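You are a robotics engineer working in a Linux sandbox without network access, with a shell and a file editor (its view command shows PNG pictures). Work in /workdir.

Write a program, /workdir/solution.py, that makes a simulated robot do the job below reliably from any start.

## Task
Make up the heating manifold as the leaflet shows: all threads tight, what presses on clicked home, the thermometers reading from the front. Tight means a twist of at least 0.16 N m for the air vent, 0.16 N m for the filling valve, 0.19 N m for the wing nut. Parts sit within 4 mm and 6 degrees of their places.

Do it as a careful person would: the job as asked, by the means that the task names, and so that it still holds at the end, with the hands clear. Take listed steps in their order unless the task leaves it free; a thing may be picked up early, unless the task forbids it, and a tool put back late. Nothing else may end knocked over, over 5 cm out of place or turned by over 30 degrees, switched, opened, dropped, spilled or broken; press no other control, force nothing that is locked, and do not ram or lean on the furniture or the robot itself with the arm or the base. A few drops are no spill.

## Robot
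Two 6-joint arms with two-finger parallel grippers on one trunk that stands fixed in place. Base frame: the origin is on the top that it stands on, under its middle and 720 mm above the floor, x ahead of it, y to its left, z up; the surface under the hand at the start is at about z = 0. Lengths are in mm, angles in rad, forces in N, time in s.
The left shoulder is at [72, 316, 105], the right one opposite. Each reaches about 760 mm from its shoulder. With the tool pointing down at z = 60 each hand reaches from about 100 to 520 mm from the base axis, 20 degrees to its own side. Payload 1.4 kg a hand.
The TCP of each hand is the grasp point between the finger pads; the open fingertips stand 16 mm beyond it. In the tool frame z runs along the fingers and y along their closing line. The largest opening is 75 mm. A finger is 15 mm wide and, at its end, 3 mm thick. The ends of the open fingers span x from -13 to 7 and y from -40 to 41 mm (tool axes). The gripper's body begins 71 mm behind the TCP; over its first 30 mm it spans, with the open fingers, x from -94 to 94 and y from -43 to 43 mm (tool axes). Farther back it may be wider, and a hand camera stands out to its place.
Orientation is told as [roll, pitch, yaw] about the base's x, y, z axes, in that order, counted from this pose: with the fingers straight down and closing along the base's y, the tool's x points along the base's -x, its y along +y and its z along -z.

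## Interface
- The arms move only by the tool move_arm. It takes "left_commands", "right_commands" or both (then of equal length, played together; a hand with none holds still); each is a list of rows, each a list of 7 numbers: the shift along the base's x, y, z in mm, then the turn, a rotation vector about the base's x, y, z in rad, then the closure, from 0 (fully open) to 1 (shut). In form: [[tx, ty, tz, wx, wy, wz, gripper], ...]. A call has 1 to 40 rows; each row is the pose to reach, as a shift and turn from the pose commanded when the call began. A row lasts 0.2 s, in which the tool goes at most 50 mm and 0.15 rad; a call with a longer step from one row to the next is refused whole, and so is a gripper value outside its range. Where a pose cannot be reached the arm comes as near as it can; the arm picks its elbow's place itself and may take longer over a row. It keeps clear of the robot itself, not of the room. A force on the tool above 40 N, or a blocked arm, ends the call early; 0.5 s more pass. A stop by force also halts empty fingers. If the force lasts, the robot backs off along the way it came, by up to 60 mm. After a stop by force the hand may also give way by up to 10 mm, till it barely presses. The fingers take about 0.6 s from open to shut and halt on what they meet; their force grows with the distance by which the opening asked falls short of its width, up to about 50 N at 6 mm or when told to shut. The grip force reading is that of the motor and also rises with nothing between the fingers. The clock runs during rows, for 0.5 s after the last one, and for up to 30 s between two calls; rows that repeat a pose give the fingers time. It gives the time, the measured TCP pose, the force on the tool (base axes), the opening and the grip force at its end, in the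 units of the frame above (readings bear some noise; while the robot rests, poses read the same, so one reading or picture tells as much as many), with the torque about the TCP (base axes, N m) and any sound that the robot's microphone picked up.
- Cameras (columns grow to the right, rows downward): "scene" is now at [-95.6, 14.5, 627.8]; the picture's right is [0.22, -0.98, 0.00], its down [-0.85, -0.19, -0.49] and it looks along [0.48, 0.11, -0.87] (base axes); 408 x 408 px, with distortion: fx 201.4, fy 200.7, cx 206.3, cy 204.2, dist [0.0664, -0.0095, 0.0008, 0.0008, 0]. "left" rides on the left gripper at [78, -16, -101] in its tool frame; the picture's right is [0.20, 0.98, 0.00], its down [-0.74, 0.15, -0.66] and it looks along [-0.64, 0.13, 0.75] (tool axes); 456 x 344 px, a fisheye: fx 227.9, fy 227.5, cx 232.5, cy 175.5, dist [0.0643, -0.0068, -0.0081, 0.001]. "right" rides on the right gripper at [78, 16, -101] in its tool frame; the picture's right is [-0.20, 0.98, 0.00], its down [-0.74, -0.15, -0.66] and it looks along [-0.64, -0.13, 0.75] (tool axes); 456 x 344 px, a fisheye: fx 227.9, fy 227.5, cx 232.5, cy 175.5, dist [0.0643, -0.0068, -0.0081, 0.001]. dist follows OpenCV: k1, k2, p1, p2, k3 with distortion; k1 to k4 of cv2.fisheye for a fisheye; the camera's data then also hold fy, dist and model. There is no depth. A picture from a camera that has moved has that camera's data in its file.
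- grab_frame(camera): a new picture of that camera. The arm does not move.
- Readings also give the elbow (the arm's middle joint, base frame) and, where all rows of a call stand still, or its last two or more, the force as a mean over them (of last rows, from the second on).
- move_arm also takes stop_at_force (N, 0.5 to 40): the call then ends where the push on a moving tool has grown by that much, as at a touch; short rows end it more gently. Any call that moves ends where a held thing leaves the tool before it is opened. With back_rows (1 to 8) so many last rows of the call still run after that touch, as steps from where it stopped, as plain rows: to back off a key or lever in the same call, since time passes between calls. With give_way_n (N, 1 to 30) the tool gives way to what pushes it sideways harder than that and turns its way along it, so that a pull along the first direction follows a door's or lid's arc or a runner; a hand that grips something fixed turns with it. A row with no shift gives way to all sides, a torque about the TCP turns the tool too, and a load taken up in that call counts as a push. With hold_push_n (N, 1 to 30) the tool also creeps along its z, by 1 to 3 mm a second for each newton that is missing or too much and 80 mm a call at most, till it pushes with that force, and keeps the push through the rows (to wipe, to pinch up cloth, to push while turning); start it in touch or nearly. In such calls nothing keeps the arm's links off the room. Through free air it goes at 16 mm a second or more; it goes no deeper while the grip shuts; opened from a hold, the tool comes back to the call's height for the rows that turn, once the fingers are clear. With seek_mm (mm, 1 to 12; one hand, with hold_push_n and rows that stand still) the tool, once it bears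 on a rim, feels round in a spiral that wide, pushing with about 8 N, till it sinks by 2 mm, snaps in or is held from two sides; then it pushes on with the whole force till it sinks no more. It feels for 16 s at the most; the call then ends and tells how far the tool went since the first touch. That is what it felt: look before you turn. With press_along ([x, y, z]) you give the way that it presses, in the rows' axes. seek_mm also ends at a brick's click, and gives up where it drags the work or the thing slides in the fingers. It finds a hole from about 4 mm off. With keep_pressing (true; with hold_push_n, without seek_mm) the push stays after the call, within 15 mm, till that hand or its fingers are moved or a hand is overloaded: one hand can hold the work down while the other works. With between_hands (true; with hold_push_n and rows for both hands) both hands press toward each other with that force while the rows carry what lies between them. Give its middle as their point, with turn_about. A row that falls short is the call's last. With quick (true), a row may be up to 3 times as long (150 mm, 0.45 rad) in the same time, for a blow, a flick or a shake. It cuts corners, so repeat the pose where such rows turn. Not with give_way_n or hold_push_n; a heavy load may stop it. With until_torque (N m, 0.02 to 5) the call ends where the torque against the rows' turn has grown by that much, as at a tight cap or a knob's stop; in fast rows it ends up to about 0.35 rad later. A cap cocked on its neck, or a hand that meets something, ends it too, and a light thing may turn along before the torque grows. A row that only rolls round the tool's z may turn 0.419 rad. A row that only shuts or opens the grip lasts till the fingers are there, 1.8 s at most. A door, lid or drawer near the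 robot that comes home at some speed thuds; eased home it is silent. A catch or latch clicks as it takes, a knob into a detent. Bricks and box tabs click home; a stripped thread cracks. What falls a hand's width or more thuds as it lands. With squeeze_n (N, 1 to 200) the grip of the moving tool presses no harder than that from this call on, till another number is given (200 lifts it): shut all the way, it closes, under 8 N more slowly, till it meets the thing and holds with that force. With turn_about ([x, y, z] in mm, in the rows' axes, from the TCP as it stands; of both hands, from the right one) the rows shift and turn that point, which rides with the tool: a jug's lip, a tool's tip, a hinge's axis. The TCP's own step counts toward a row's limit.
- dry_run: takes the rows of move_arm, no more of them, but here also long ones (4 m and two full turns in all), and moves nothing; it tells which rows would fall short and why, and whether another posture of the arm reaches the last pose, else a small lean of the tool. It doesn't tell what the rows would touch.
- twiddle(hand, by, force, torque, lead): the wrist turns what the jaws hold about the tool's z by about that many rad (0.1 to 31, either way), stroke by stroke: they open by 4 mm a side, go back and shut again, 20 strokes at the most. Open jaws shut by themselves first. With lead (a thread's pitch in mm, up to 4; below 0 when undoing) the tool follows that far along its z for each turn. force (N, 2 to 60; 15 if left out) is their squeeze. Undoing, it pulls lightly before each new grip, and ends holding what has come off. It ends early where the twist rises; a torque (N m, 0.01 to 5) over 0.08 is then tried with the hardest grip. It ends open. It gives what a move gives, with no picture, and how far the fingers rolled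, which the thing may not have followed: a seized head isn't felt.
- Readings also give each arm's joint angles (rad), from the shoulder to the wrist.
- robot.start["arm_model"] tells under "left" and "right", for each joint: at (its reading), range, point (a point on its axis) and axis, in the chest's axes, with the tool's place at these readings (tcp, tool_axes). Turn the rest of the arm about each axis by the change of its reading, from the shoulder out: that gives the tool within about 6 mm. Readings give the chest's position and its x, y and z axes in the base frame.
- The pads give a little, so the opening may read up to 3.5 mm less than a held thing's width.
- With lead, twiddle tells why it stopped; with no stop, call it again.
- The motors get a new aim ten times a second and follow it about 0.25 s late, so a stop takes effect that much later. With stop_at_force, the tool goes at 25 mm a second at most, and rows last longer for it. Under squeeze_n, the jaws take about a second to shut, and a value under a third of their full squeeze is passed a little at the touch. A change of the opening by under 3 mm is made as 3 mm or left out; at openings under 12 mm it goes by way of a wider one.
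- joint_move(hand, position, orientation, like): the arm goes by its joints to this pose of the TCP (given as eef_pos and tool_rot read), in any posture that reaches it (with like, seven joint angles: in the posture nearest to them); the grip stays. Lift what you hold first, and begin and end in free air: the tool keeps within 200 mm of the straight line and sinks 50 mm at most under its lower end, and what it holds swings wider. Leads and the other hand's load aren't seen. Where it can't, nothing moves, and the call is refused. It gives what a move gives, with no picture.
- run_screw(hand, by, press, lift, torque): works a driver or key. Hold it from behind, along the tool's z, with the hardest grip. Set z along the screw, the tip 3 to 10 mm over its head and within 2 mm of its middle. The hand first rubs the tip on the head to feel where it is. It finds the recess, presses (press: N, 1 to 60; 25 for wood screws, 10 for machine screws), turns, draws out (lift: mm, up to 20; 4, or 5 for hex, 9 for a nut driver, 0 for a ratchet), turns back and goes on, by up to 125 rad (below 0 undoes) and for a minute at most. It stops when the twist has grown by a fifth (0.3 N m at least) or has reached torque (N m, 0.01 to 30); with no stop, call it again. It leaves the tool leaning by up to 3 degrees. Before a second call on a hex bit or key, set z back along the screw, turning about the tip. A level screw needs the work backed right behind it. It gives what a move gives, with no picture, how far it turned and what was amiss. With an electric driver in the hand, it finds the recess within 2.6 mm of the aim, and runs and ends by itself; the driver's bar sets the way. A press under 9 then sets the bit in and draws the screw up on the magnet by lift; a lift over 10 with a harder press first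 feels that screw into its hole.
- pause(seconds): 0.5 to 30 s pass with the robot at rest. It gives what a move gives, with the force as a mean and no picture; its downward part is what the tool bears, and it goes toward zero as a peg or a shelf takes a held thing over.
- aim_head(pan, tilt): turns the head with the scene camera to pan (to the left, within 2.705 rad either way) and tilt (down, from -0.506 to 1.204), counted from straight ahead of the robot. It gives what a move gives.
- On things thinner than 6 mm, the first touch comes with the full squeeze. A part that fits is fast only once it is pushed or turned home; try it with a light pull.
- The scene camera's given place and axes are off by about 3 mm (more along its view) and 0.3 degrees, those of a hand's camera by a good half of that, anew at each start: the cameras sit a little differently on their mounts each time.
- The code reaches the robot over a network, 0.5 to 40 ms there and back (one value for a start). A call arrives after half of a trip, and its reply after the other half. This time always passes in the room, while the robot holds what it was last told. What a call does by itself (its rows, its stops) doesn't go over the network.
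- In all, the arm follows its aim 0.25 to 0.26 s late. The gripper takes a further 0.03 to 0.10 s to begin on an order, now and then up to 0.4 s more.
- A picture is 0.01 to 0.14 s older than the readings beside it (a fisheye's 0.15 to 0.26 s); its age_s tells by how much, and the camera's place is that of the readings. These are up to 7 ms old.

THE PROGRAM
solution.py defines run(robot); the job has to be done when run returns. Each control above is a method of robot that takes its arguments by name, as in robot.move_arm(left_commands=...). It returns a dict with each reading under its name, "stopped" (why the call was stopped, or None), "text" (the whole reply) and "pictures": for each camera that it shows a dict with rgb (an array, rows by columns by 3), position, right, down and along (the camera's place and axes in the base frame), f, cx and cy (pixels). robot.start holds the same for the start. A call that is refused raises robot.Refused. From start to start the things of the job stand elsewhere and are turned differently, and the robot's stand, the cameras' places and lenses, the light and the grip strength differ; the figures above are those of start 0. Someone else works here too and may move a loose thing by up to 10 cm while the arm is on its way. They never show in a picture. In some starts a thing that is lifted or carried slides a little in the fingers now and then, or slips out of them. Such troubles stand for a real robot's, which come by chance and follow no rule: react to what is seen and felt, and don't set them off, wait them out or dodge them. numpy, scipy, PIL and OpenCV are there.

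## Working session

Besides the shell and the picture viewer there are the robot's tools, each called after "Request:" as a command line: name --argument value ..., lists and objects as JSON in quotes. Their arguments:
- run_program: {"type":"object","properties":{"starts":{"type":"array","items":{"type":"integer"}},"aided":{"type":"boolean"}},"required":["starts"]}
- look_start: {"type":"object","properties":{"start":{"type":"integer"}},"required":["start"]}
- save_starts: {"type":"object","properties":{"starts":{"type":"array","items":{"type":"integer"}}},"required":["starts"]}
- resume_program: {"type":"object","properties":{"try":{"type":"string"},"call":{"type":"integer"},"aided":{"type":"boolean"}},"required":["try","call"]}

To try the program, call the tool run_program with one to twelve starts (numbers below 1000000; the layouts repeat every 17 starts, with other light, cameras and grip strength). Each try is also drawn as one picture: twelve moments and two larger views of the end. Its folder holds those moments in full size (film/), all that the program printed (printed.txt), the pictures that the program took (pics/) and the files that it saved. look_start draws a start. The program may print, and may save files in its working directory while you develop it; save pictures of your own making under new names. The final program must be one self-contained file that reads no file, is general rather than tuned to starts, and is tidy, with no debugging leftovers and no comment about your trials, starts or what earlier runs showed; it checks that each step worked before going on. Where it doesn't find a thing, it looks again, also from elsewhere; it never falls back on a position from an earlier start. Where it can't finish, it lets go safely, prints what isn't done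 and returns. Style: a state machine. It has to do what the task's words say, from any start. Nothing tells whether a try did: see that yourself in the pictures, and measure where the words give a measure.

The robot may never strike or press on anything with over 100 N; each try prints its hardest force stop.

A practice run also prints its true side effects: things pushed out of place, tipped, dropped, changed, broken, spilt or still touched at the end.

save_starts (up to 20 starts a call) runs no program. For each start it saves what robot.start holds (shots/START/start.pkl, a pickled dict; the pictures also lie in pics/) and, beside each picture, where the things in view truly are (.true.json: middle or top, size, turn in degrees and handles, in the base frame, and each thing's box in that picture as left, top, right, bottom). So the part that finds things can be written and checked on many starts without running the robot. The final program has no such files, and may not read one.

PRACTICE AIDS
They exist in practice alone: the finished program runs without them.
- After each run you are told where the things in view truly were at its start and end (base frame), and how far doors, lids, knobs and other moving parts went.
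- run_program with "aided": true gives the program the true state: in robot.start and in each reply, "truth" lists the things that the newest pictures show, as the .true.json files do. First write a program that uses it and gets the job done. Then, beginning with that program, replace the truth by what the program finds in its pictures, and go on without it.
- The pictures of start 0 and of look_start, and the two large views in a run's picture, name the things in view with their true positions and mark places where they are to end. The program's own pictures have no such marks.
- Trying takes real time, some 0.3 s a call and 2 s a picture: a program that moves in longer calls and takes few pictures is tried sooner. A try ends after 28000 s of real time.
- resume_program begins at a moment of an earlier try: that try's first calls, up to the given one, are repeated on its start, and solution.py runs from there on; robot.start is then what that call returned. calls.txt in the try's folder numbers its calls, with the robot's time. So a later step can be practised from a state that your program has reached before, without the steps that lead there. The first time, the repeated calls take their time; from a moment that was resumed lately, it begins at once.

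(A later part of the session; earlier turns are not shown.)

View /workdir/v/a.png

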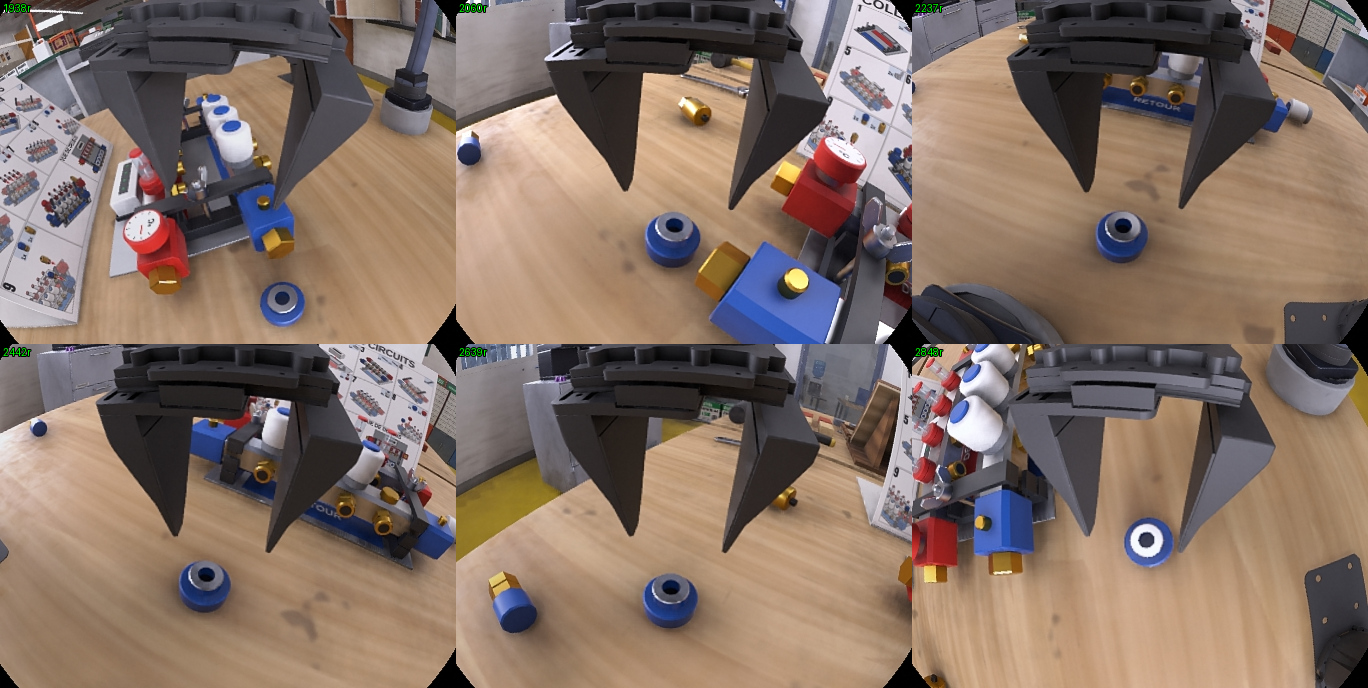

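```bash
cd /workdir; wc -l src/*; cat src/c_parts.py
```

```text
   112 src/a_geom.py
   136 src/b_shape.py
   231 src/c_parts.py
   245 src/d_vision.py
    68 src/e_kin.py
   403 src/f_arm.py
   325 src/g_room.py
   293 src/h_plan.py
   244 src/i_bench.py
   202 src/j_hands.py
   300 src/k_join.py
   206 src/l_job.py
  2765 total


# ------------------------------------------------------------------------------ the parts and the hand
# A part's frame has its origin in the middle of its underside and z up, as it sits in the finished manifold.
# The manifold's frame lies on the table between the two bars, with x away from the robot.

PLATE_TOP, RAIL_TOP, STUD_TOP = 4.0, 21.0, 81.0
BAR_X, STUD_Y, END_Y, UNIT_X = 55.0, 120.0, 160.0, 114.3
STUD_TIPS = np.array([(0, y, STUD_TOP) for y in (-STUD_Y, STUD_Y)])
CIRCUITS = (75.0, 25.0, -25.0, -75.0)
BAR_TOP, BLOCK_TOP, DIAL_TOP = 39.0, 42.0, 26.1
CLAMP_UNDER, CLAMP_TOP = 11.0, 17.0
BAR_Z = RAIL_TOP - 2.0
CLAMP_Z = BAR_Z + BAR_TOP - CLAMP_UNDER


def plate_solids():
    top = PLATE_TOP
    solids = [box(-90, 145, -150, 150, 0, top, GREY), box(30, 80, -100, 100, top, top + 0.1, RED),
              box(-80, -30, -100, 100, top, top + 0.1, BLUE)]
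    for y in (-STUD_Y, STUD_Y):
        solids += [box(-84, 84, y - 10, y + 10, top, RAIL_TOP, DARK), barrel(4, RAIL_TOP, STUD_TOP, STEEL, y=y)]
        solids += [box(x - 3.5, x + 3.5, y - 10, y + 10, RAIL_TOP, 37.8, DARK) for x in (-78.4, -31.7, 31.7, 78.4)]
    for s in (-1, 1):
        solids += [box(UNIT_X + 22.8 * s, UNIT_X + 25.5 * s, -58.5, 58.5, top, 10.3, DARK),
                   box(UNIT_X - 22.8, UNIT_X + 22.8, 55.8 * s, 58.5 * s, top, 10.3, DARK)]
    return solids


def bar_solids(colour, spigot):
    solids = [prism(chamfered(18, 18, 5) + (0, 21), 1, -133, 133, STEEL)]
    for s in (-1, 1):
        solids += [prism(chamfered(21, 21, 4.8) + (0, 21), 1, 133 * s, 181.7 * s, colour),
                   barrel(5.1, BLOCK_TOP, 51.7, BRASS, y=END_Y * s)]
    for y in CIRCUITS:
        solids += [barrel(spigot, BAR_TOP, 47.3, BRASS, y=y)]
        solids += moved([barrel(12.3, 18, 26, BRASS, sides=6), barrel(10.2, 26, 37.4, BRASS)],
                        shift(0, y, 21) @ spin(EY, -pi / 2))
    return solids + moved([barrel(14, 181.7, 200, BRASS, sides=6)], shift(z=21) @ spin(EX, -pi / 2))


def unit_solids():
    wall, top = (np.insert(chamfered(22 - e, 55 - e, 2), 2, z, 1) for e, z in ((0, 31.6), (1.1, 32.7)))
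    return [prism(wall[:, :2], 2, 0, 31.6, WHITE), Solid(wall, top, WHITE), box(-8, 8, -40, 40, 32.7, 33, DARK)]


def clamp_solids():
    return [box(-78, 78, -10, 10, CLAMP_TOP - 0.4, CLAMP_TOP, GREY), barrel(5, CLAMP_TOP, CLAMP_TOP + 0.05, HOLE),
            box(-77.9, 77.9, -9.9, 9.9, CLAMP_UNDER, CLAMP_TOP - 0.4, ANY)] + [
            box(x - 1, x + 1, -9.9, 9.9, 0, CLAMP_UNDER, ANY) for x in (-76.9, 76.9)]


def nut_solids():
    wing = np.array([(7, 1.9), (16.2, 5.9), (21.9, 14.6), (20.5, 22.4), (14.2, 21.9), (7, 11)])
    return ([barrel(9, 0, 11.8, CHROME), barrel(4.35, -0.05, 11.85, CHROME)]
            + [prism(wing * (s, 1), 0, -1.9, 1.9, CHROME) for s in (-1, 1)])


def turned(colour, *profile):
    """A round body whose outline runs through these pairs of radius and height."""
    return [barrel(r0, z0, z1, colour, top=r1) for (r0, z0), (r1, z1) in zip(profile, profile[1:])]


def thermometer_solids(colour):
    return ([barrel(10, 0, 10.8, ANY)] + turned(colour, (20, 10.8), (20, 24.4), (18.5, 25.9))
            + [barrel(17.3, 25.9, DIAL_TOP, WHITE)])


METER = ([barrel(13.2, 0, 7, RED)] + turned(RED, (13.8, 7), (13.8, 16.4), (12, 18.3))
         + [barrel(7.8, 18.3, 53.7, ANY), barrel(8.3, 53.7, 55.9, RED)])
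ACTUATOR = ([barrel(17.8, 0, 9.7, GREY)] + turned(WHITE, (17.2, 9.7), (20, 12.4), (20, 42.8), (16.7, 46.1))
            + [barrel(10.5, 46.1, 49, BLUE)])
VALVE = [barrel(13.7, 0, 21.4, BRASS, sides=6), barrel(14.9, 23.6, 42.2, BLUE)]
VENT = ([barrel(13, 0, 12.4, BRASS, sides=6)] + turned(BRASS, (13.3, 12.4), (16.5, 15.6), (16.5, 47.1), (14.8, 48.8))
        + [barrel(4.7, 48.8, 57, DARK)])
LEAFLET = Shape(moved([box(0, 303, -211, 211, -3, 0, WHITE)], spin(EY, -pi / 3)), 6)


def grasp(point, azimuth, tilt, depth, roll=0.0):
    """The tool pose that has this point of a part between the pads, depth behind the fingertips."""
    return (shift(*point) @ spin(EZ, azimuth) @ pose(R=TOOL_DOWN) @ spin(EY, tilt) @ spin(EX, roll)
            @ shift(depth / 4 - 2, 0, depth - FINGERTIP))


class Kind:
    """One sort of part: its shape, how it can lie, where it can be held, and how it is joined.

    keys are points with a telling colour, patches its red and blue pieces. holds are (point, azimuth of the closing
    line, width, depth); the azimuth is None where the part is round. turns is the number of ways round that it may sit.
    heights are how far over its seat it rests on the rim, and how far at most once it has entered. leans are the tilts
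    of its axis in which it can lie, the steady one first, and topple is the tilt, in steps of GRASP_STEP, from which it
    just rights itself when it is stood up. margin is the least gap between the fingers and what stands out beside a
    hold, and beyond how much too far from the camera the held part is apt to be seen. askew lists the turns about the
    upright and the rolls with which a long part can still be taken.
    """

    def __init__(self, name, count, solids, keys, holds, joint, turns, heights, leans=(), topple=0.0, weight=0.6,
                 margin=0.0, beyond=0.0, askew=((0,), (-0.45, -0.3, -0.15, 0.15, 0.3, 0.45))):
        self.name, self.count, self.keys, self.joint, (self.entry, self.lodged) = name, count, keys, joint, heights
        self.shape, self.weight, self.beyond = Shape(solids, 1.5 if leans else 2.5), weight, beyond
        self.size = self.shape.high - self.shape.low
        self.middle = np.array([0, 0, self.size[2] / 2])
        self.skin = self.shape.skin(260)
        self.patches = [self.shape.skin(80, list(run)) for colour, run in
                        itertools.groupby(range(len(solids)), lambda k: solids[k].colour) if colour in (RED, BLUE)]
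        self.round = holds[0][1] is None
        self.turns = np.array([spin(EZ, 2 * pi * k / turns) for k in range(turns)])
        self.alike, self.dial = self.round and turns > 1, self.round and turns == 1
        self.mix_ups = [np.eye(4)] if self.round or turns == 2 else [np.eye(4), spin(EZ, pi)] if turns == 1 else self.turns[:12:2]
        self.rests = [np.eye(4)]
        for lean in leans:
            lying = spin(EY, lean) @ shift(z=-self.middle[2])
            self.rests.append(shift(z=-apply(lying, self.shape.corners)[:, 2].min()) @ lying)
        self.leaning_costs = 4 * (np.arange(math.ceil(topple) + 1) / max(topple, 1)) ** 1.5
        self.hull = spread_out(np.vstack([self.shape.corners[::3], self.skin[0]]), 150, 7)
        self._list_grasps(holds, margin, *askew)

    def _list_grasps(self, holds, margin, skews, rolls):
        """Tool poses in the part's frame. Those that differ only by a turn of a round part share a family.

        A loose grasp takes a lying part from any side, or a long one askew; it is only good for fetching a far part.
        first is the first grasp of each family, steeper the family that is one step nearer to the part's axis.
        """
        def clear(G, width):
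            return self.shape.distance(apply(G, hand_balls('right', width + 5 + 2 * margin)[:, :3])).min() > margin

        lies = len(self.rests) > 1
        rows, steps, around, skin = [], 18 if lies else 8, np.arange(24) * pi / 12, self.shape.skin(2000)[0]
        for (point, azimuth, width, depth), k in itertools.product(holds, range(-steps, steps + 1)):
            family = len(rows)
            for a in around if azimuth is None else (azimuth, azimuth + pi):
                G = grasp(point, a, k * GRASP_STEP, depth)
                if self.round or clear(G, width):
                    rows.append((G, width, family if self.alike else len(rows), False))
        point, azimuth, _, depth = holds[0]
        if lies:
            point, depth, azimuths, rolls = apply(self.rests[-1], self.middle), 6, around, (0, -0.15, 0.15)
        else:
            azimuths = () if self.round else np.add.outer((azimuth, azimuth + pi), skews).ravel()
        for a, tilt, roll in itertools.product(azimuths, 0.855 * np.sin(np.linspace(-1.4, 1.4, 15)), rolls):
            G = inverse(self.rests[-1]) @ grasp(point, a, tilt, depth, roll)
            p = apply(inverse(G), skin)
            width = 2 * math.ceil(np.abs(p[(np.abs(p[:, 0]) < (30 if lies else 7)) & (p[:, 2] < FINGERTIP + 2), 1]).max() - 0.3)
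            lift = max(0.0, 1 - apply(self.rests[-1] @ G, hand_balls('right', width + 16)[:8, :3])[:, 2].min())
            if width < OPEN - 14 and lift < 4 and (lies or clear(G, width)):
                rows.append((inverse(self.rests[-1]) @ shift(z=lift) @ self.rests[-1] @ G, width, len(rows), True))
        self.grasps, self.widths, family, self.loose = (np.array(column) for column in zip(*rows))
        _, self.first, self.family = np.unique(family, return_index=True, return_inverse=True)
        self.steeper = np.arange(len(self.first))
        if lies:
            firm = np.nonzero(~self.loose[self.first])[0]
            axes = self.grasps[self.first[firm], :3, :3]
            tilted = axes @ np.array([rotation(EY * -np.sign(round(R[2, 0], 6)) * GRASP_STEP) for R in axes])
            self.steeper[firm] = firm[np.linalg.norm(tilted[:, None] - axes, axis=(2, 3)).argmin(1)]

    def levelled(self, T):
        """The same pose, but for a turn about the part's own axis that can't be seen."""
        if abs(T[2, 2]) > 0.7 or not (self.round or T[2, 0] > 0):
            return T
        return T @ spin(EZ, math.atan2(-T[2, 1], -T[2, 0]) if self.round else pi)


SIDE = {'right': 1, 'left': -1}
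OPEN = 75.0
FINGERTIP, GRASP_STEP = 15.0, pi / 24
FINGER = ((14.2, -3.2, 7.1, -0.3, 2.7), (7.5, -11.8, 6.7, 0.0, 4.0), (-11.1, -28.6, 6.7, 0.9, 6.3),
          (-44.2, -56.1, 7.2, 2.4, 17.8), (-68.0, -85.0, 10.0, 3.0, 23.0))
TOOL_DOWN = np.diag([-1.0, 1.0, -1.0])
CAMERA = np.array([86.0, 17.0, -110.0])


def finger_rings(opening, s):
    """Cross-sections of a finger; FINGER lists height, back, front, inner face and thickness of each."""
    return np.array([[(back, s * (opening / 2 + inner + t * thick), z), (front, s * (opening / 2 + inner + u * thick), z)][k]
                     for z, back, front, inner, thick in FINGER
                     for k, t, u in ((0, 0, 0), (1, 0, 0), (1, 0, 1), (0, 0.8, 0))]).reshape(-1, 4, 3)


@functools.lru_cache(None)
def hand_shape(opening):
    solids = [box(-94, 16, -46, 46, -95, -68, HAND, edges=False), barrel(30, -170, -95, HAND, x=-44, edges=False)]
    for s in (-1, 1):
        rings = finger_rings(opening, s)
        solids += [Solid(rings[k], rings[k + 1], HAND, edges=k < 3) for k in range(len(rings) - 1)]
    return Shape(solids)


@functools.lru_cache(None)
def hand_balls(hand, opening):
    """Balls (x, y, z, radius in the tool's frame) that stand for the hand in tests of clearance."""
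    balls = []
    for s in (-1, 1):
        rings = finger_rings(opening, s)
        for level in (0, 1, 1.4, 1.8, 2.2, 2.6, 3, 3.5, 4):
            k = min(int(level), 3)
            a, b, c, d = rings[k] + (level - k) * (rings[k + 1] - rings[k])
            across = np.linspace(0, 1, 2 if level < 1 else 3 if level < 2 else 4)[:, None]
            balls += [(*p, 0) for p in [*(a + across * (b - a)), *(d + across * (c - d))] + [(a + d) / 2] * (level > 2)]
    balls += [(x, y, -81, r) for x, r in ((-91, 18), (-42, 12), (-2, 12)) for y in (r - 44, 0, 44 - r)]
    balls += [(-44, 0, z, 32) for z in (-115, -150)]
    lens = CAMERA * (1, SIDE[hand], 1)
    balls += [(*lens, 19)] + [(*(lens + t * ((-14, 0, -125) - lens)), 9) for t in (0.35, 0.65)]
    return np.array(balls)


def bar_kind(name, colour, spigot):
    return Kind(name, 1, bar_solids(colour, spigot), [((0, y, 21), colour) for y in (-157, 157)],
                [((0, 0, 27.5), pi / 2, 36, 8)], 'lay', 1, (18, 4.8), weight=6.8, margin=3.5)


def thermometer_kind(name, colour):
    return Kind(name, 1, thermometer_solids(colour), [((0, 0, 26), WHITE)], [((0, 0, 19), None, 40, 8)],
                'press', 1, (10.8, 9.2))


KINDS = {kind.name: kind for kind in (
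    bar_kind('red bar', RED, 7.5), bar_kind('blue bar', BLUE, 11.7),
    Kind('control unit', 1, unit_solids(), [((0, 0, 33), DARK)], [((0, 0, 22), pi / 2, 44, 10)],
         'press', 2, (6.3, 4.7), weight=2.2),
    Kind('clamp', 2, clamp_solids(), [((0, 0, 17), GREY)], [((0, 0, 15), 0, 20, 8)], 'lay', 2, (23.4, 6),
         askew=((-0.75, -0.5, -0.25, 0.25, 0.5, 0.75), (-0.1, 0, 0.1))),
    Kind('actuator', 4, ACTUATOR, [((0, 0, 27), WHITE)], [((0, 0, 28), None, 40, 9)], 'press', 24, (10, 5.8), [1.58], 3),
    thermometer_kind('red thermometer', RED), thermometer_kind('blue thermometer', BLUE),
    Kind('air vent', 1, VENT, [((0, 0, 30), BRASS)], [((0, 0, 31), None, 33, 9)],
         'screw', 24, (9.7, 4.3), [1.58], 1.5, beyond=1.1),
    Kind('filling valve', 1, VALVE, [((0, 0, 33), BLUE)], [((0, 0, 32), None, 30, 8)],
         'screw', 24, (9.9, 4.3), [pi / 2], 2, beyond=1.6),
    Kind('flow meter', 4, METER, [((0, 0, 9), RED)], [((0, 0, 12.5), None, 28, 7)],
         'press', 24, (9.3, 4.7), [1.71], 2, beyond=0.8),
    Kind('wing nut', 2, nut_solids(), [((0, 0, 8), CHROME)], [((0, 0, 16.8), 0, 44, 5), ((0, 0, 7.5), pi / 2, 18, 5)],
         'screw', 24, (17.6, 12), [2.0, pi / 2], 4))}
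```

```bash
cd /workdir; cat src/b_shape.py src/g_room.py
```

```text
# --------------------------------------------------------------------------------------- solid models

WOOD, RED, BLUE, BRASS, WHITE, DARK, STEEL, GREY, CHROME, HAND, HOLE, ANY = range(12)
SIDES = 24


class Solid:
    """A convex piece of one colour, spanned by two rings of corners."""

    def __init__(self, low, high, colour, edges=True):
        self.low, self.high = np.array(low, float), np.array(high, float)
        self.colour, self.edges = colour, edges and colour != ANY

    def moved(self, T):
        return Solid(apply(T, self.low), apply(T, self.high), self.colour, self.edges)

    def planes(self):
        low, high = self.low, self.high
        low2, high2 = np.roll(low, -1, 0), np.roll(high, -1, 0)
        normal = unit(np.vstack([np.cross(high2 - low, high - low2),
                                 np.cross(low, low2).sum(0), np.cross(high, high2).sum(0)]))
        on = np.vstack([(low + low2 + high + high2) / 4, low.mean(0), high.mean(0)])
        normal *= np.sign((normal * (on - on.mean(0))).sum(1))[:, None]
        return normal, (normal * on).sum(1)


def box(x0, x1, y0, y1, z0, z1, colour, edges=True):
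    ring = [(x0, y0), (x1, y0), (x1, y1), (x0, y1)]
    return Solid([(x, y, z0) for x, y in ring], [(x, y, z1) for x, y in ring], colour, edges=edges)


def barrel(r, z0, z1, colour, top=None, x=0.0, y=0.0, sides=SIDES, edges=True):
    a = 2 * pi * np.arange(sides) / sides
    grow = 1.005 if sides > 8 else 1.0
    rings = [np.c_[x + k * grow * np.cos(a), y + k * grow * np.sin(a), np.full(sides, z)]
             for k, z in ((r, z0), (r if top is None else top, z1))]
    return Solid(*rings, colour, edges)


def prism(corners, axis, start, end, colour):
    """The polygon with these corners, drawn out along one of the three axes."""
    return Solid(*[np.insert(np.array(corners, float), axis, at, 1) for at in (start, end)], colour)


def chamfered(a, b, c):
    return np.array([(a, b - c), (a - c, b), (c - a, b), (-a, b - c), (-a, c - b), (c - a, -b), (a - c, -b), (a, c - b)])


def moved(solids, T):
    return [s.moved(T) for s in solids]


class Shape:
    """A set of solids, prepared for ray casting, distance queries and edge fitting."""

    def __init__(self, solids, spacing=2.0):
        self.solids, self.spacing = solids, spacing
        self.colour = np.array([s.colour for s in solids], int)
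        self.normal = np.zeros((len(solids), SIDES + 2, 3))
        self.offset = np.full((len(solids), SIDES + 2), 1e6)
        self.centre, self.radius = np.zeros((len(solids), 3)), np.zeros(len(solids))
        for i, s in enumerate(solids):
            normal, offset = s.planes()
            self.normal[i, :len(normal)], self.offset[i, :len(normal)] = normal, offset
            corners = np.vstack([s.low, s.high])
            self.centre[i] = corners.mean(0)
            self.radius[i] = np.linalg.norm(corners - self.centre[i], axis=1).max()
        self.corners = np.vstack([np.vstack([s.low, s.high]) for s in solids])
        self.low, self.high = self.corners.min(0), self.corners.max(0)
        self._edges = None

    def edges(self):
        """Points along all edges: place, direction, the two faces' normals and the solid's number."""
        if self._edges is None:
            out = []
            for i, s in enumerate(self.solids):
                if not s.edges:
                    continue
                n, face = len(s.low), self.normal[i]
                k = np.arange(n)
                a = np.vstack([s.low, s.high, s.low])
                b = np.vstack([np.roll(s.low, -1, 0), np.roll(s.high, -1, 0), s.high])
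                second = np.r_[np.full(n, n), np.full(n, n + 1), (k - 1) % n]
                count = np.maximum(1, np.round(np.linalg.norm(b - a, axis=1) / self.spacing)).astype(int)
                e = np.repeat(np.arange(3 * n), count)
                t = (np.arange(len(e)) - np.repeat(np.cumsum(count) - count, count) + 0.5) / count[e]
                out.append((a[e] + t[:, None] * (b - a)[e], unit(b - a)[e], face[e % n], face[second[e]],
                            np.full(len(e), i)))
            self._edges = [np.concatenate(column) for column in zip(*out)]
        return self._edges

    def skin(self, count, numbers=None):
        """Points spread evenly over the surface (of these solids), with their normals, colours and the area of each."""
        faces = []
        for number in range(len(self.solids)) if numbers is None else numbers:
            s, normal = self.solids[number], self.normal[number]
            k, low, high = np.arange(len(s.low)), s.low, s.high
            low2, high2 = np.roll(low, -1, 0), np.roll(high, -1, 0)
            triangles = ((low, low2, high), (high, high2, low2),
                         (low, low2, 0 * low + low.mean(0)), (high, high2, 0 * high + high.mean(0)))
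            faces.append((np.concatenate([np.stack(t, 1) for t in triangles]),
                          normal[np.r_[k, k, 0 * k + len(k), 0 * k + len(k) + 1]], np.full(4 * len(k), s.colour)))
        corner, normal, colour = (np.concatenate(column) for column in zip(*faces))
        area = np.linalg.norm(np.cross(corner[:, 1] - corner[:, 0], corner[:, 2] - corner[:, 0]), axis=1) / 2
        face = np.searchsorted(np.cumsum(area), (np.arange(count) + 0.5) / count * area.sum())
        point = np.einsum('nk,nkj->nj', np.random.default_rng(0).dirichlet(np.ones(3), count), corner[face])
        outer = self.distance(point + 0.03 * normal[face]) > 0.015
        return point[outer], normal[face[outer]], colour[face[outer]], area.sum() / count

    def cast(self, origin, rays):
        """Distance to, and number of, the first solid that each unit ray meets (inf and -1 for none)."""
        to = self.centre - origin
        ray, solid = np.nonzero((to * to).sum(1) - np.maximum(rays @ to.T, 0) ** 2 < self.radius ** 2)
        depth, hit = np.full(len(rays), np.inf), np.full(len(rays), -1)
        if len(ray):
            rate = np.einsum('pfk,pk->pf', self.normal[solid], rays[ray]) + 1e-12
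            t = (self.offset - self.normal @ origin)[solid] / rate
            enter, leave = np.where(rate < 0, t, -np.inf).max(1), np.where(rate > 0, t, np.inf).min(1)
            order = np.nonzero((enter < leave) & (enter > 0))[0]
            order = order[np.argsort(-enter[order])]
            depth[ray[order]], hit[ray[order]] = enter[order], solid[order]
        return depth, hit

    def distance(self, points, reach=30.0):
        """Signed distance of each point from the shape, near enough, and at most reach."""
        out = np.full(len(points), reach)
        near = np.nonzero(np.all((points > self.low - reach) & (points < self.high + reach), 1))[0]
        if len(near):
            p = points[near]
            square = (p * p).sum(1)[:, None] - 2 * p @ self.centre.T + (self.centre ** 2).sum(1)
            point, solid = np.nonzero(square < (self.radius + reach) ** 2)
            d = (np.einsum('pfk,pk->pf', self.normal[solid], p[point]) - self.offset[solid]).max(1)
            np.minimum.at(out, near[point], d)
        return out




# ------------------------------------------------------------------------- what is known of the bench

HEAD_POST = np.array([(0.0, 0.0, 0.0), (-96.0, 14.0, 628.0)])
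PARKED = np.array([-1.0, -0.15, 1.25, 1.1, pi / 2, 0.0])


class Body:
    """A thing on the bench. A part has a kind, and a place once it sits on the manifold.

    picture and fit tell how it was first seen, failures lists the hands and tool poses that didn't get hold of it,
    stays are the poses in which it has been set down, and surprises counts how often it lay otherwise than thought.
    """

    def __init__(self, shape, T, kind=None, merit=0.0):
        self.shape, self.pose, self.kind, self.merit = shape, T, kind, merit
        self.place = self.picture = self.fit = None
        self.views, self.failures, self.stays, self.surprises = [], [], [], 0

    @property
    def middle(self):
        return apply(self.pose, self.kind.middle)

    @property
    def rest(self):
        return min(self.kind.rests, key=lambda rest: abs(math.acos(rest[2, 2]) - angle_between(self.pose[:3, 2], EZ)))

    def overlaps(self, other):
        points = apply(inverse(self.pose) @ other.pose, other.kind.skin[0])
        return (self.shape.distance(points, 5.0) < 3).mean() > 0.22 or length(self.middle - other.middle) < 18

    def settled(self, eye, floor=0.0):
        """Its pose, levelled and slid along the line of sight from eye till it rests at the height floor."""
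        axis = 0 if self.rest is self.kind.rests[0] else 2
        rest, ray = shift(z=floor) @ self.rest, self.middle - eye
        middle = apply(rest, self.kind.middle)
        yaw = heading(self.pose[:3, axis]) - heading(rest[:3, axis])
        return shift(*(eye + ray * (middle[2] - eye[2]) / ray[2])) @ spin(EZ, yaw) @ shift(*-middle) @ rest


class Place:
    """Where a part of this kind goes, in this step of the leaflet: on the plate, or on the bar that has the place base.

    turn is the way round that the part is put, seen its seat as last seen, in the frame of an arm's readings, and
    sight the level direction in which the camera then looked at it. turned is how far the part has been screwed on.
    """

    def __init__(self, step, name, base, x, y, z, label=None):
        self.step, self.kind, self.base, self.local, self.label = step, KINDS[name], base, shift(x, y, z), label or name
        self.part, self.turn, self.seen, self.sight = None, np.eye(4), None, EX
        self.fast, self.done, self.tries, self.turned = False, False, 0, 0.0

    @property
    def threaded(self):
        return self.part is not None and self.turned > 2

    def pose(self, plate):
        if self.base is None:
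            return plate.pose @ self.local
        return (self.base.part.pose if self.base.done else self.base.pose(plate)) @ self.local


def leaflet_places():
    """The places of all parts, in the leaflet's order."""
    red, blue = Place(3, 'red bar', None, BAR_X, 0, BAR_Z), Place(3, 'blue bar', None, -BAR_X, 0, BAR_Z)
    places = [Place(2, 'control unit', None, UNIT_X, 0, PLATE_TOP), red, blue]
    for step, name, z in ((4, 'clamp', CLAMP_Z), (5, 'wing nut', CLAMP_Z + CLAMP_TOP)):
        places += [Place(step, name, None, 0, -side * STUD_Y, z, f'{hand} {name}') for hand, side in SIDE.items()]
    for step, name, bar in ((6, 'flow meter', red), (7, 'actuator', blue)):
        places += [Place(step, name, bar, 0, y, BAR_TOP, f'{name} {k + 1}') for k, y in enumerate(CIRCUITS)]
    ends = ((8, 'red thermometer', red, 1), (8, 'blue thermometer', blue, 1), (9, 'filling valve', blue, -1), (9, 'air vent', red, -1))
    return places + [Place(step, name, bar, 0, side * END_Y, BLOCK_TOP) for step, name, bar, side in ends]


def in_camera(picture, bodies):
    return [(body.shape, inverse(picture.pose) @ body.pose) for body in bodies]


def segment_distance(p, a, b):
    t = np.clip(((p - a) * (b - a)).sum(-1) / ((b - a) ** 2).sum(-1), 0, 1)
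    return np.linalg.norm(p - a - t[..., None] * (b - a), axis=-1)


class Sweep:
    """A picture made ready for searching: a grid of rays, and which of them none of the bodies accounts for.

    Without bodies it only serves to measure.
    """

    def __init__(self, picture, bodies):
        self.picture, self.pitch = picture, 3 if picture.fisheye else 1
        self.uv = np.stack(np.meshgrid(*[np.arange(0, n, self.pitch) for n in picture.size]), -1)
        self.open = picture.inside(self.uv)
        if bodies is not None:
            self.rays = picture.rays(self.uv.reshape(-1, 2))
            self.hide(picture.hand + in_camera(picture, bodies))

    def hide(self, bodies):
        index = np.nonzero(self.open.ravel())[0]
        self.open.ravel()[index[first_hit(bodies, self.rays[index])[1] >= 0]] = False

    def shows(self, uv):
        x, y = (np.clip(np.rint(uv[..., k] / self.pitch).astype(int), 0, self.open.shape[1 - k] - 1) for k in (0, 1))
        return self.open[y, x]

    def spots(self, colour, height, wanted, pitch):
        """Places on the bench where a point at this height would show in this colour."""
        picture = self.picture
        rays = self.rays[(self.open & (picture.suit(self.uv, colour) > 0.45)).ravel()] @ picture.pose[:3, :3].T
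        rays = rays[rays[:, 2] < -0.35]
        p = picture.pose[:3, 3] + rays * (height - picture.pose[2, 3]) / rays[:, 2:]
        return np.unique(np.rint(p[wanted(p)] * (1, 1, 0) / pitch), axis=0) * pitch

    def scores(self, skin, T, spots):
        """For a shape at T above each spot: the area that shows in the right colours, and its share of all."""
        picture, (point, normal, colour, area) = self.picture, skin
        point, normal, camera = apply(T, point), normal @ T[:3, :3].T, inverse(picture.pose)
        facing = unit(picture.pose[:3, 3] - spots) @ normal.T
        centre = apply(camera, spots).astype(np.float32)[:, None]
        uv, rim = (picture.pixels(centre + (p @ camera[:3, :3].T).astype(np.float32)) for p in (point, point + 5 * normal))
        front = np.maximum(facing, 0) * (colour != ANY)
        right = (front * self.shows(uv) * (2 * picture.suit(uv, colour) - 1)).sum(1)
        spill = ((np.abs(facing) < 0.3) * self.shows(rim) * picture.suit(rim, colour)).sum(1)
        return (right - 0.5 * spill) * area, right / (front.sum(1) + 1e-6)

    def guesses(self, skin, rest, key, colour, yaws, wanted, pitch=5.0, count=6, apart=20.0):
        """The likeliest poses of a shape that rests in this way, by colour alone; two headings for each place."""
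        key = apply(rest, key)
        spots = self.spots(colour, key[2], wanted, pitch)
        if not len(spots):
            return []
        turns = [spin(EZ, yaw) @ shift(-key[0], -key[1]) @ rest for yaw in yaws]
        if len(spots) > 60 and len(turns) > 1:
            rough = [column[::4] for column in skin[:3]] + [skin[3]]
            best = np.max([self.scores(rough, T, spots)[0] for T in turns], 0)
            spots = spots[np.argsort(-best)[:max(60, 25 * count)]]
        score, share = np.array([self.scores(skin, T, spots) for T in turns]).transpose(1, 0, 2)
        found = []
        for _ in range(count):
            turn, spot = np.unravel_index(np.argmax(score), score.shape)
            if score[turn, spot] <= 0:
                break
            near = np.linalg.norm(spots - spots[spot], axis=1) < apart
            other = np.where(np.outer(np.abs(wrap(yaws - yaws[turn])) > 1, near), score, -np.inf)
            pairs = [(turn, spot), np.unravel_index(np.argmax(other), score.shape)]
            pairs = pairs[:1 + (other.max() > 0.5 * score[turn, spot])]
            found += [shift(*spots[s]) @ turns[t] for t, s in pairs if share[t, s] > 0.12]
            score[:, near] = -np.inf
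        return found

    def parts(self, kind, wanted, bodies, count=6, floor=0.0, pitch=5.0):
        """Parts of this kind that the picture may show, the most convincing first."""
        picture, found = self.picture, []
        others = picture.hand + in_camera(picture, bodies)
        for rest, (key, colour) in itertools.product(kind.rests, kind.keys):
            span = pi if len(kind.turns) == 2 else 2 * pi
            yaws = np.arange(0, span, min(pi / 12, 12 / kind.size.max()))
            yaws = yaws[:1] if kind.round and rest is kind.rests[0] else yaws
            for T in self.guesses(kind.skin, shift(z=floor) @ rest, key, colour, yaws, wanted, pitch, count):
                part = self.measure(kind, T, others, spans=(7, 4, 2.5, 2) if picture.fisheye else (3, 2, 1.5))
                if part.merit > 0.12:
                    found.append(part)
        return sorted(found, key=lambda part: -part.merit)

    def measure(self, kind, T, others, spans):
        """The part fitted to the picture from the resting pose T on, with a merit from 0 to 1."""
        picture = self.picture
        roll = 0.2 if abs(T[2, 2]) < 0.5 else 0.01
        along = unit(np.cross(np.cross(EZ, T[:3, 2]), EZ)) if roll > 0.1 else EX
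        axes = picture.pose[:3, :3].T @ np.array([along, np.cross(EZ, along), EZ]).T
        T = inverse(picture.pose) @ T
        prior = information([12, 12, 2.0, roll, 0.06 if len(kind.rests) > 2 else 0.015, 0.3], axes, T[:3, :3] @ kind.middle)
        fit = fit_edges(picture, kind.shape, T, prior, others, spans=spans)
        T = kind.levelled(picture.pose @ fit.pose)
        spot = T[None, :3, 3] * (1, 1, 0)
        share = self.scores(kind.skin, shift(*-spot[0]) @ T, spot)[1][0]
        for patch in kind.patches:
            share *= 0.15 + 0.85 * ramp(self.scores(patch, shift(*-spot[0]) @ T, spot)[1][0], -0.7, -0.1)
        if CHROME in kind.shape.colour:
            share *= (ramp(share, 0.1, 0.55) * ramp(fit.bare, 0.2, 0.7) * min(1.0, fit.count / 36)) ** 2
        part = Body(kind.shape, T, kind, fit.support ** 2 * math.sqrt(max(share, 0)) * min(1.0, fit.count / 18))
        part.picture, part.fit = picture, fit
        return part


def colour_share(picture, kind, T, others):
    """How well what shows of a part at T (camera axes) suits its colours, and how much of it shows."""
    point, normal, colour, _ = kind.skin
    p = apply(T, point)
    front, uv = np.maximum(-(unit(p) * (normal @ T[:3, :3].T)).sum(1), 0) * (colour != ANY), picture.pixels(p)
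    shown = front * picture.inside(uv) * (first_hit([(kind.shape, T)] + others, unit(p))[0] > np.linalg.norm(p, axis=1) - 1.5)
    return shown @ picture.suit(uv, colour) / (shown.sum() + 1e-6), shown.sum() / front.sum()


def dial_heading(picture, T):
    """The pose of a thermometer, turned so that its x axis points to the top of the dial, and how clear that is."""
    r, a = np.meshgrid(np.arange(2, 16.1, 0.5), np.radians(np.arange(360)), indexing='ij')
    x, y = r * np.cos(a), r * np.sin(a)
    p = apply(inverse(picture.pose) @ T, np.stack([x, y, 0 * x + DIAL_TOP], -1))
    seen = first_hit(picture.hand, unit(p.reshape(-1, 3)))[0].reshape(r.shape) > np.linalg.norm(p, axis=-1)
    uv = picture.pixels(p)
    light = picture.colour_at(uv).min(-1)
    ink = np.clip(1 - light / np.median(light, 1, keepdims=True), 0, 0.5) * seen
    ticks = (r > 12.5) * (np.abs(wrap(a)) < 2.3) * np.exp(-(r * wrap(a, pi / 6)) ** 2)
    text = np.exp(-((x + 9) / 3.3) ** 4 - (y / 4.8) ** 4)
    needle = (r < 10.5) * np.exp(-(r * wrap(a - 1.49)) ** 2)
    marks = (2 * ticks + 0.5 * text + needle) * np.sqrt(r)
    marks, ink = (v - v.mean(1, keepdims=True) for v in (marks, ink * np.sqrt(r)))
    match = np.fft.irfft((np.fft.rfft(ink) * np.fft.rfft(marks).conj()).sum(0)) / (length(ink) * length(marks) + 1e-9)
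    return T @ spin(EZ, np.radians(np.argmax(match))), float(match.max()) * (picture.inside(uv).mean() > 0.97)


class Room:
    """The plate, the leaflet, the parts and the two arms, and how much room they leave.

    phantoms are parts that were thought to be seen but were not there on a closer look.
    """

    def __init__(self, arms):
        self.arms, self.parts, self.phantoms = arms, [], []
        self.plate = self.leaflet = None

    def bodies(self, without=None):
        carried = [arm.load for arm in self.arms]
        return [body for body in [self.plate, self.leaflet] + self.parts
                if body is not None and body is not without and body not in carried]

    def gap(self, points, without=None, reach=45.0, bench=True):
        """Distance of points from the bench and what stands on it."""
        gap = np.minimum(points[:, 2], reach) if bench else np.full(len(points), reach)
        for body in self.bodies(without):
            radius = length(body.shape.high - body.shape.low) / 2 + reach
            centre = apply(body.pose, (body.shape.high + body.shape.low) / 2)
            near = np.nonzero(((points - centre) ** 2).sum(1) < radius ** 2)[0]
            if len(near):
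                gap[near] = np.minimum(gap[near], body.shape.distance(apply(inverse(body.pose), points[near]), reach))
        return gap

    def robot_gap(self, arm, points, centres):
        """Distance of points (n, m, 3) from the head's post, the arm's own base and upper arm, and the other arm."""
        shoulder, elbow = centres[:, None, 0], centres[:, None, 1]
        limbs = [(*HEAD_POST, 48), (shoulder, elbow, 32), (shoulder, shoulder + EZ, 54)]
        for other in self.arms:
            limbs.append((arm_base(other.hand) * (1, 1, 0), arm_base(other.hand) * (1, 1, 0.75), 60 if other is arm else 50))
            if other is not arm:
                T, chain = other.tool(PARKED, links=True)
                chain = [*chain, T[:3, 3]]
                limbs += [(a, b, r) for a, b, r in zip(chain, chain[1:], (70, 55, 45, 125))]
        return np.min([segment_distance(points, a, b) - r for a, b, r in limbs], 0)

    def clearance(self, arm, q, opening, without=None, load=None, tips=0.0, most=19.0):
        """For each posture in q, the least gap between the arm, with its load (points, tool axes), and all else.

        tips is allowed in addition between the fingers and the bench top; gaps over most are not told apart.
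        """
        if not len(q):
            return np.zeros(0)
        T, centres = arm.tool(q, links=True)
        balls = hand_balls(arm.hand, round(opening))
        if load is not None:
            balls = np.vstack([balls, np.c_[load, np.zeros(len(load))]])
        points, radius = apply(T, balls[:, :3]), balls[:, 3]
        own = (self.robot_gap(arm, points, centres) - radius).min(1)
        if self.plate is not None:
            studs = apply(inverse(T) @ self.plate.pose, STUD_TIPS).reshape(-1, 3)
            gap = hand_shape(round(opening)).distance(studs, 65.0) - 4 - 5 * ramp(-studs[:, 2], 25, 45)
            own = np.minimum(own, gap.reshape(len(q), -1).min(1))
        t = np.array([0.3, 0.6, 1.0])[:, None]
        links = np.concatenate([centres[:, 1:2] + t * (centres[:, 2:3] - centres[:, 1:2]), centres[:, 3:]], 1)
        own = np.minimum(own, (segment_distance(links, *HEAD_POST) - 85).min(1))
        points, radius = np.concatenate([points, links], 1), np.r_[radius, np.full(4, 36.0)]
        gap = self.gap(points.reshape(-1, 3), without, most + 36).reshape(len(q), -1)
        gap = np.where((gap == points[..., 2]) & (radius == 0), gap + tips, gap)
        return np.minimum(own, (gap - radius).min(1))

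    def on_bench(self, p):
        """Which points lie where a loose part could be, within the arms' reach and before the leaflet."""
        flat = p[:, :2]
        reach = np.min([np.linalg.norm(flat - arm_base(hand)[:2], axis=1) for hand in SIDE], 0)
        ok = (reach < 730) & (reach > 60) & (flat[:, 0] > 40) & (np.abs(flat[:, 1]) < 720)
        if self.leaflet is not None:
            local = apply(inverse(self.leaflet.pose), p)
            ok &= (local[:, 0] < 0) | (np.abs(local[:, 1]) > 211)
        return ok & (np.linalg.norm(flat, axis=1) > 60)

    def from_bars(self, p):
        """How far points lie outside the patch of bench that the two bars cover in the end."""
        local = apply(inverse(self.plate.pose), p)[..., :2] - (0, 9)
        return np.linalg.norm(np.maximum(np.abs(local) - (76, 191), 0), axis=-1)

    def floor(self, p):
        return PLATE_TOP * (self.plate.shape.distance(apply(inverse(self.plate.pose), p * (1, 1, 0))[None])[0] < 0.5)

    def loose(self, kind=None):
        return [part for part in self.parts if part.place is None and kind in (None, part.kind)]

    def mounted(self):
        return [part for part in self.bodies() if part.place is not None]

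    def doubted(self, part):
        return any(other.kind is part.kind and length(other.middle - part.middle) < 30 for other in self.phantoms)

    def add(self, found):
        """Takes in newly seen parts; of two that claim the same room, the more convincing one stays.

        Little credit goes to what may be a piece of an arm's foot, or of a steel tool at the back of the bench.
        """
        for part in found:
            at_foot = part.kind.weight < 1 and min(length((part.middle - arm_base(hand))[:2]) for hand in SIDE) < 98
            part.merit *= 0.4 if at_foot or self.doubted(part) else 1
            part.merit *= 1 if part.kind.round else 1 - 0.7 * ramp(part.middle[0], 698, 715)
            rivals = [other for other in self.parts if other.overlaps(part) or part.overlaps(other)]
            twin = next((other for other in rivals if other.kind is part.kind and other.rest is part.rest), part)
            part.views = twin.views
            if part.merit > 0.6 and part.kind.size.max() < 120 and all(view is not part.picture for view, _ in part.views):
                part.views.append((part.picture, apply(part.fit.pose, part.kind.middle)))
            if all(other.place is None and other.merit < part.merit for other in rivals):
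                self.parts = [other for other in self.parts if other not in rivals] + [part]

    def keep_best(self):
        """Forgets unconvincing parts of each kind of which too many were seen."""
        ranked = sorted(self.parts, key=lambda part: (part.place is None, -part.merit))
        self.parts = [part for kind in KINDS.values() for rank, part in enumerate(p for p in ranked if p.kind is kind)
                      if rank < kind.count or part.merit > 0.4]
```

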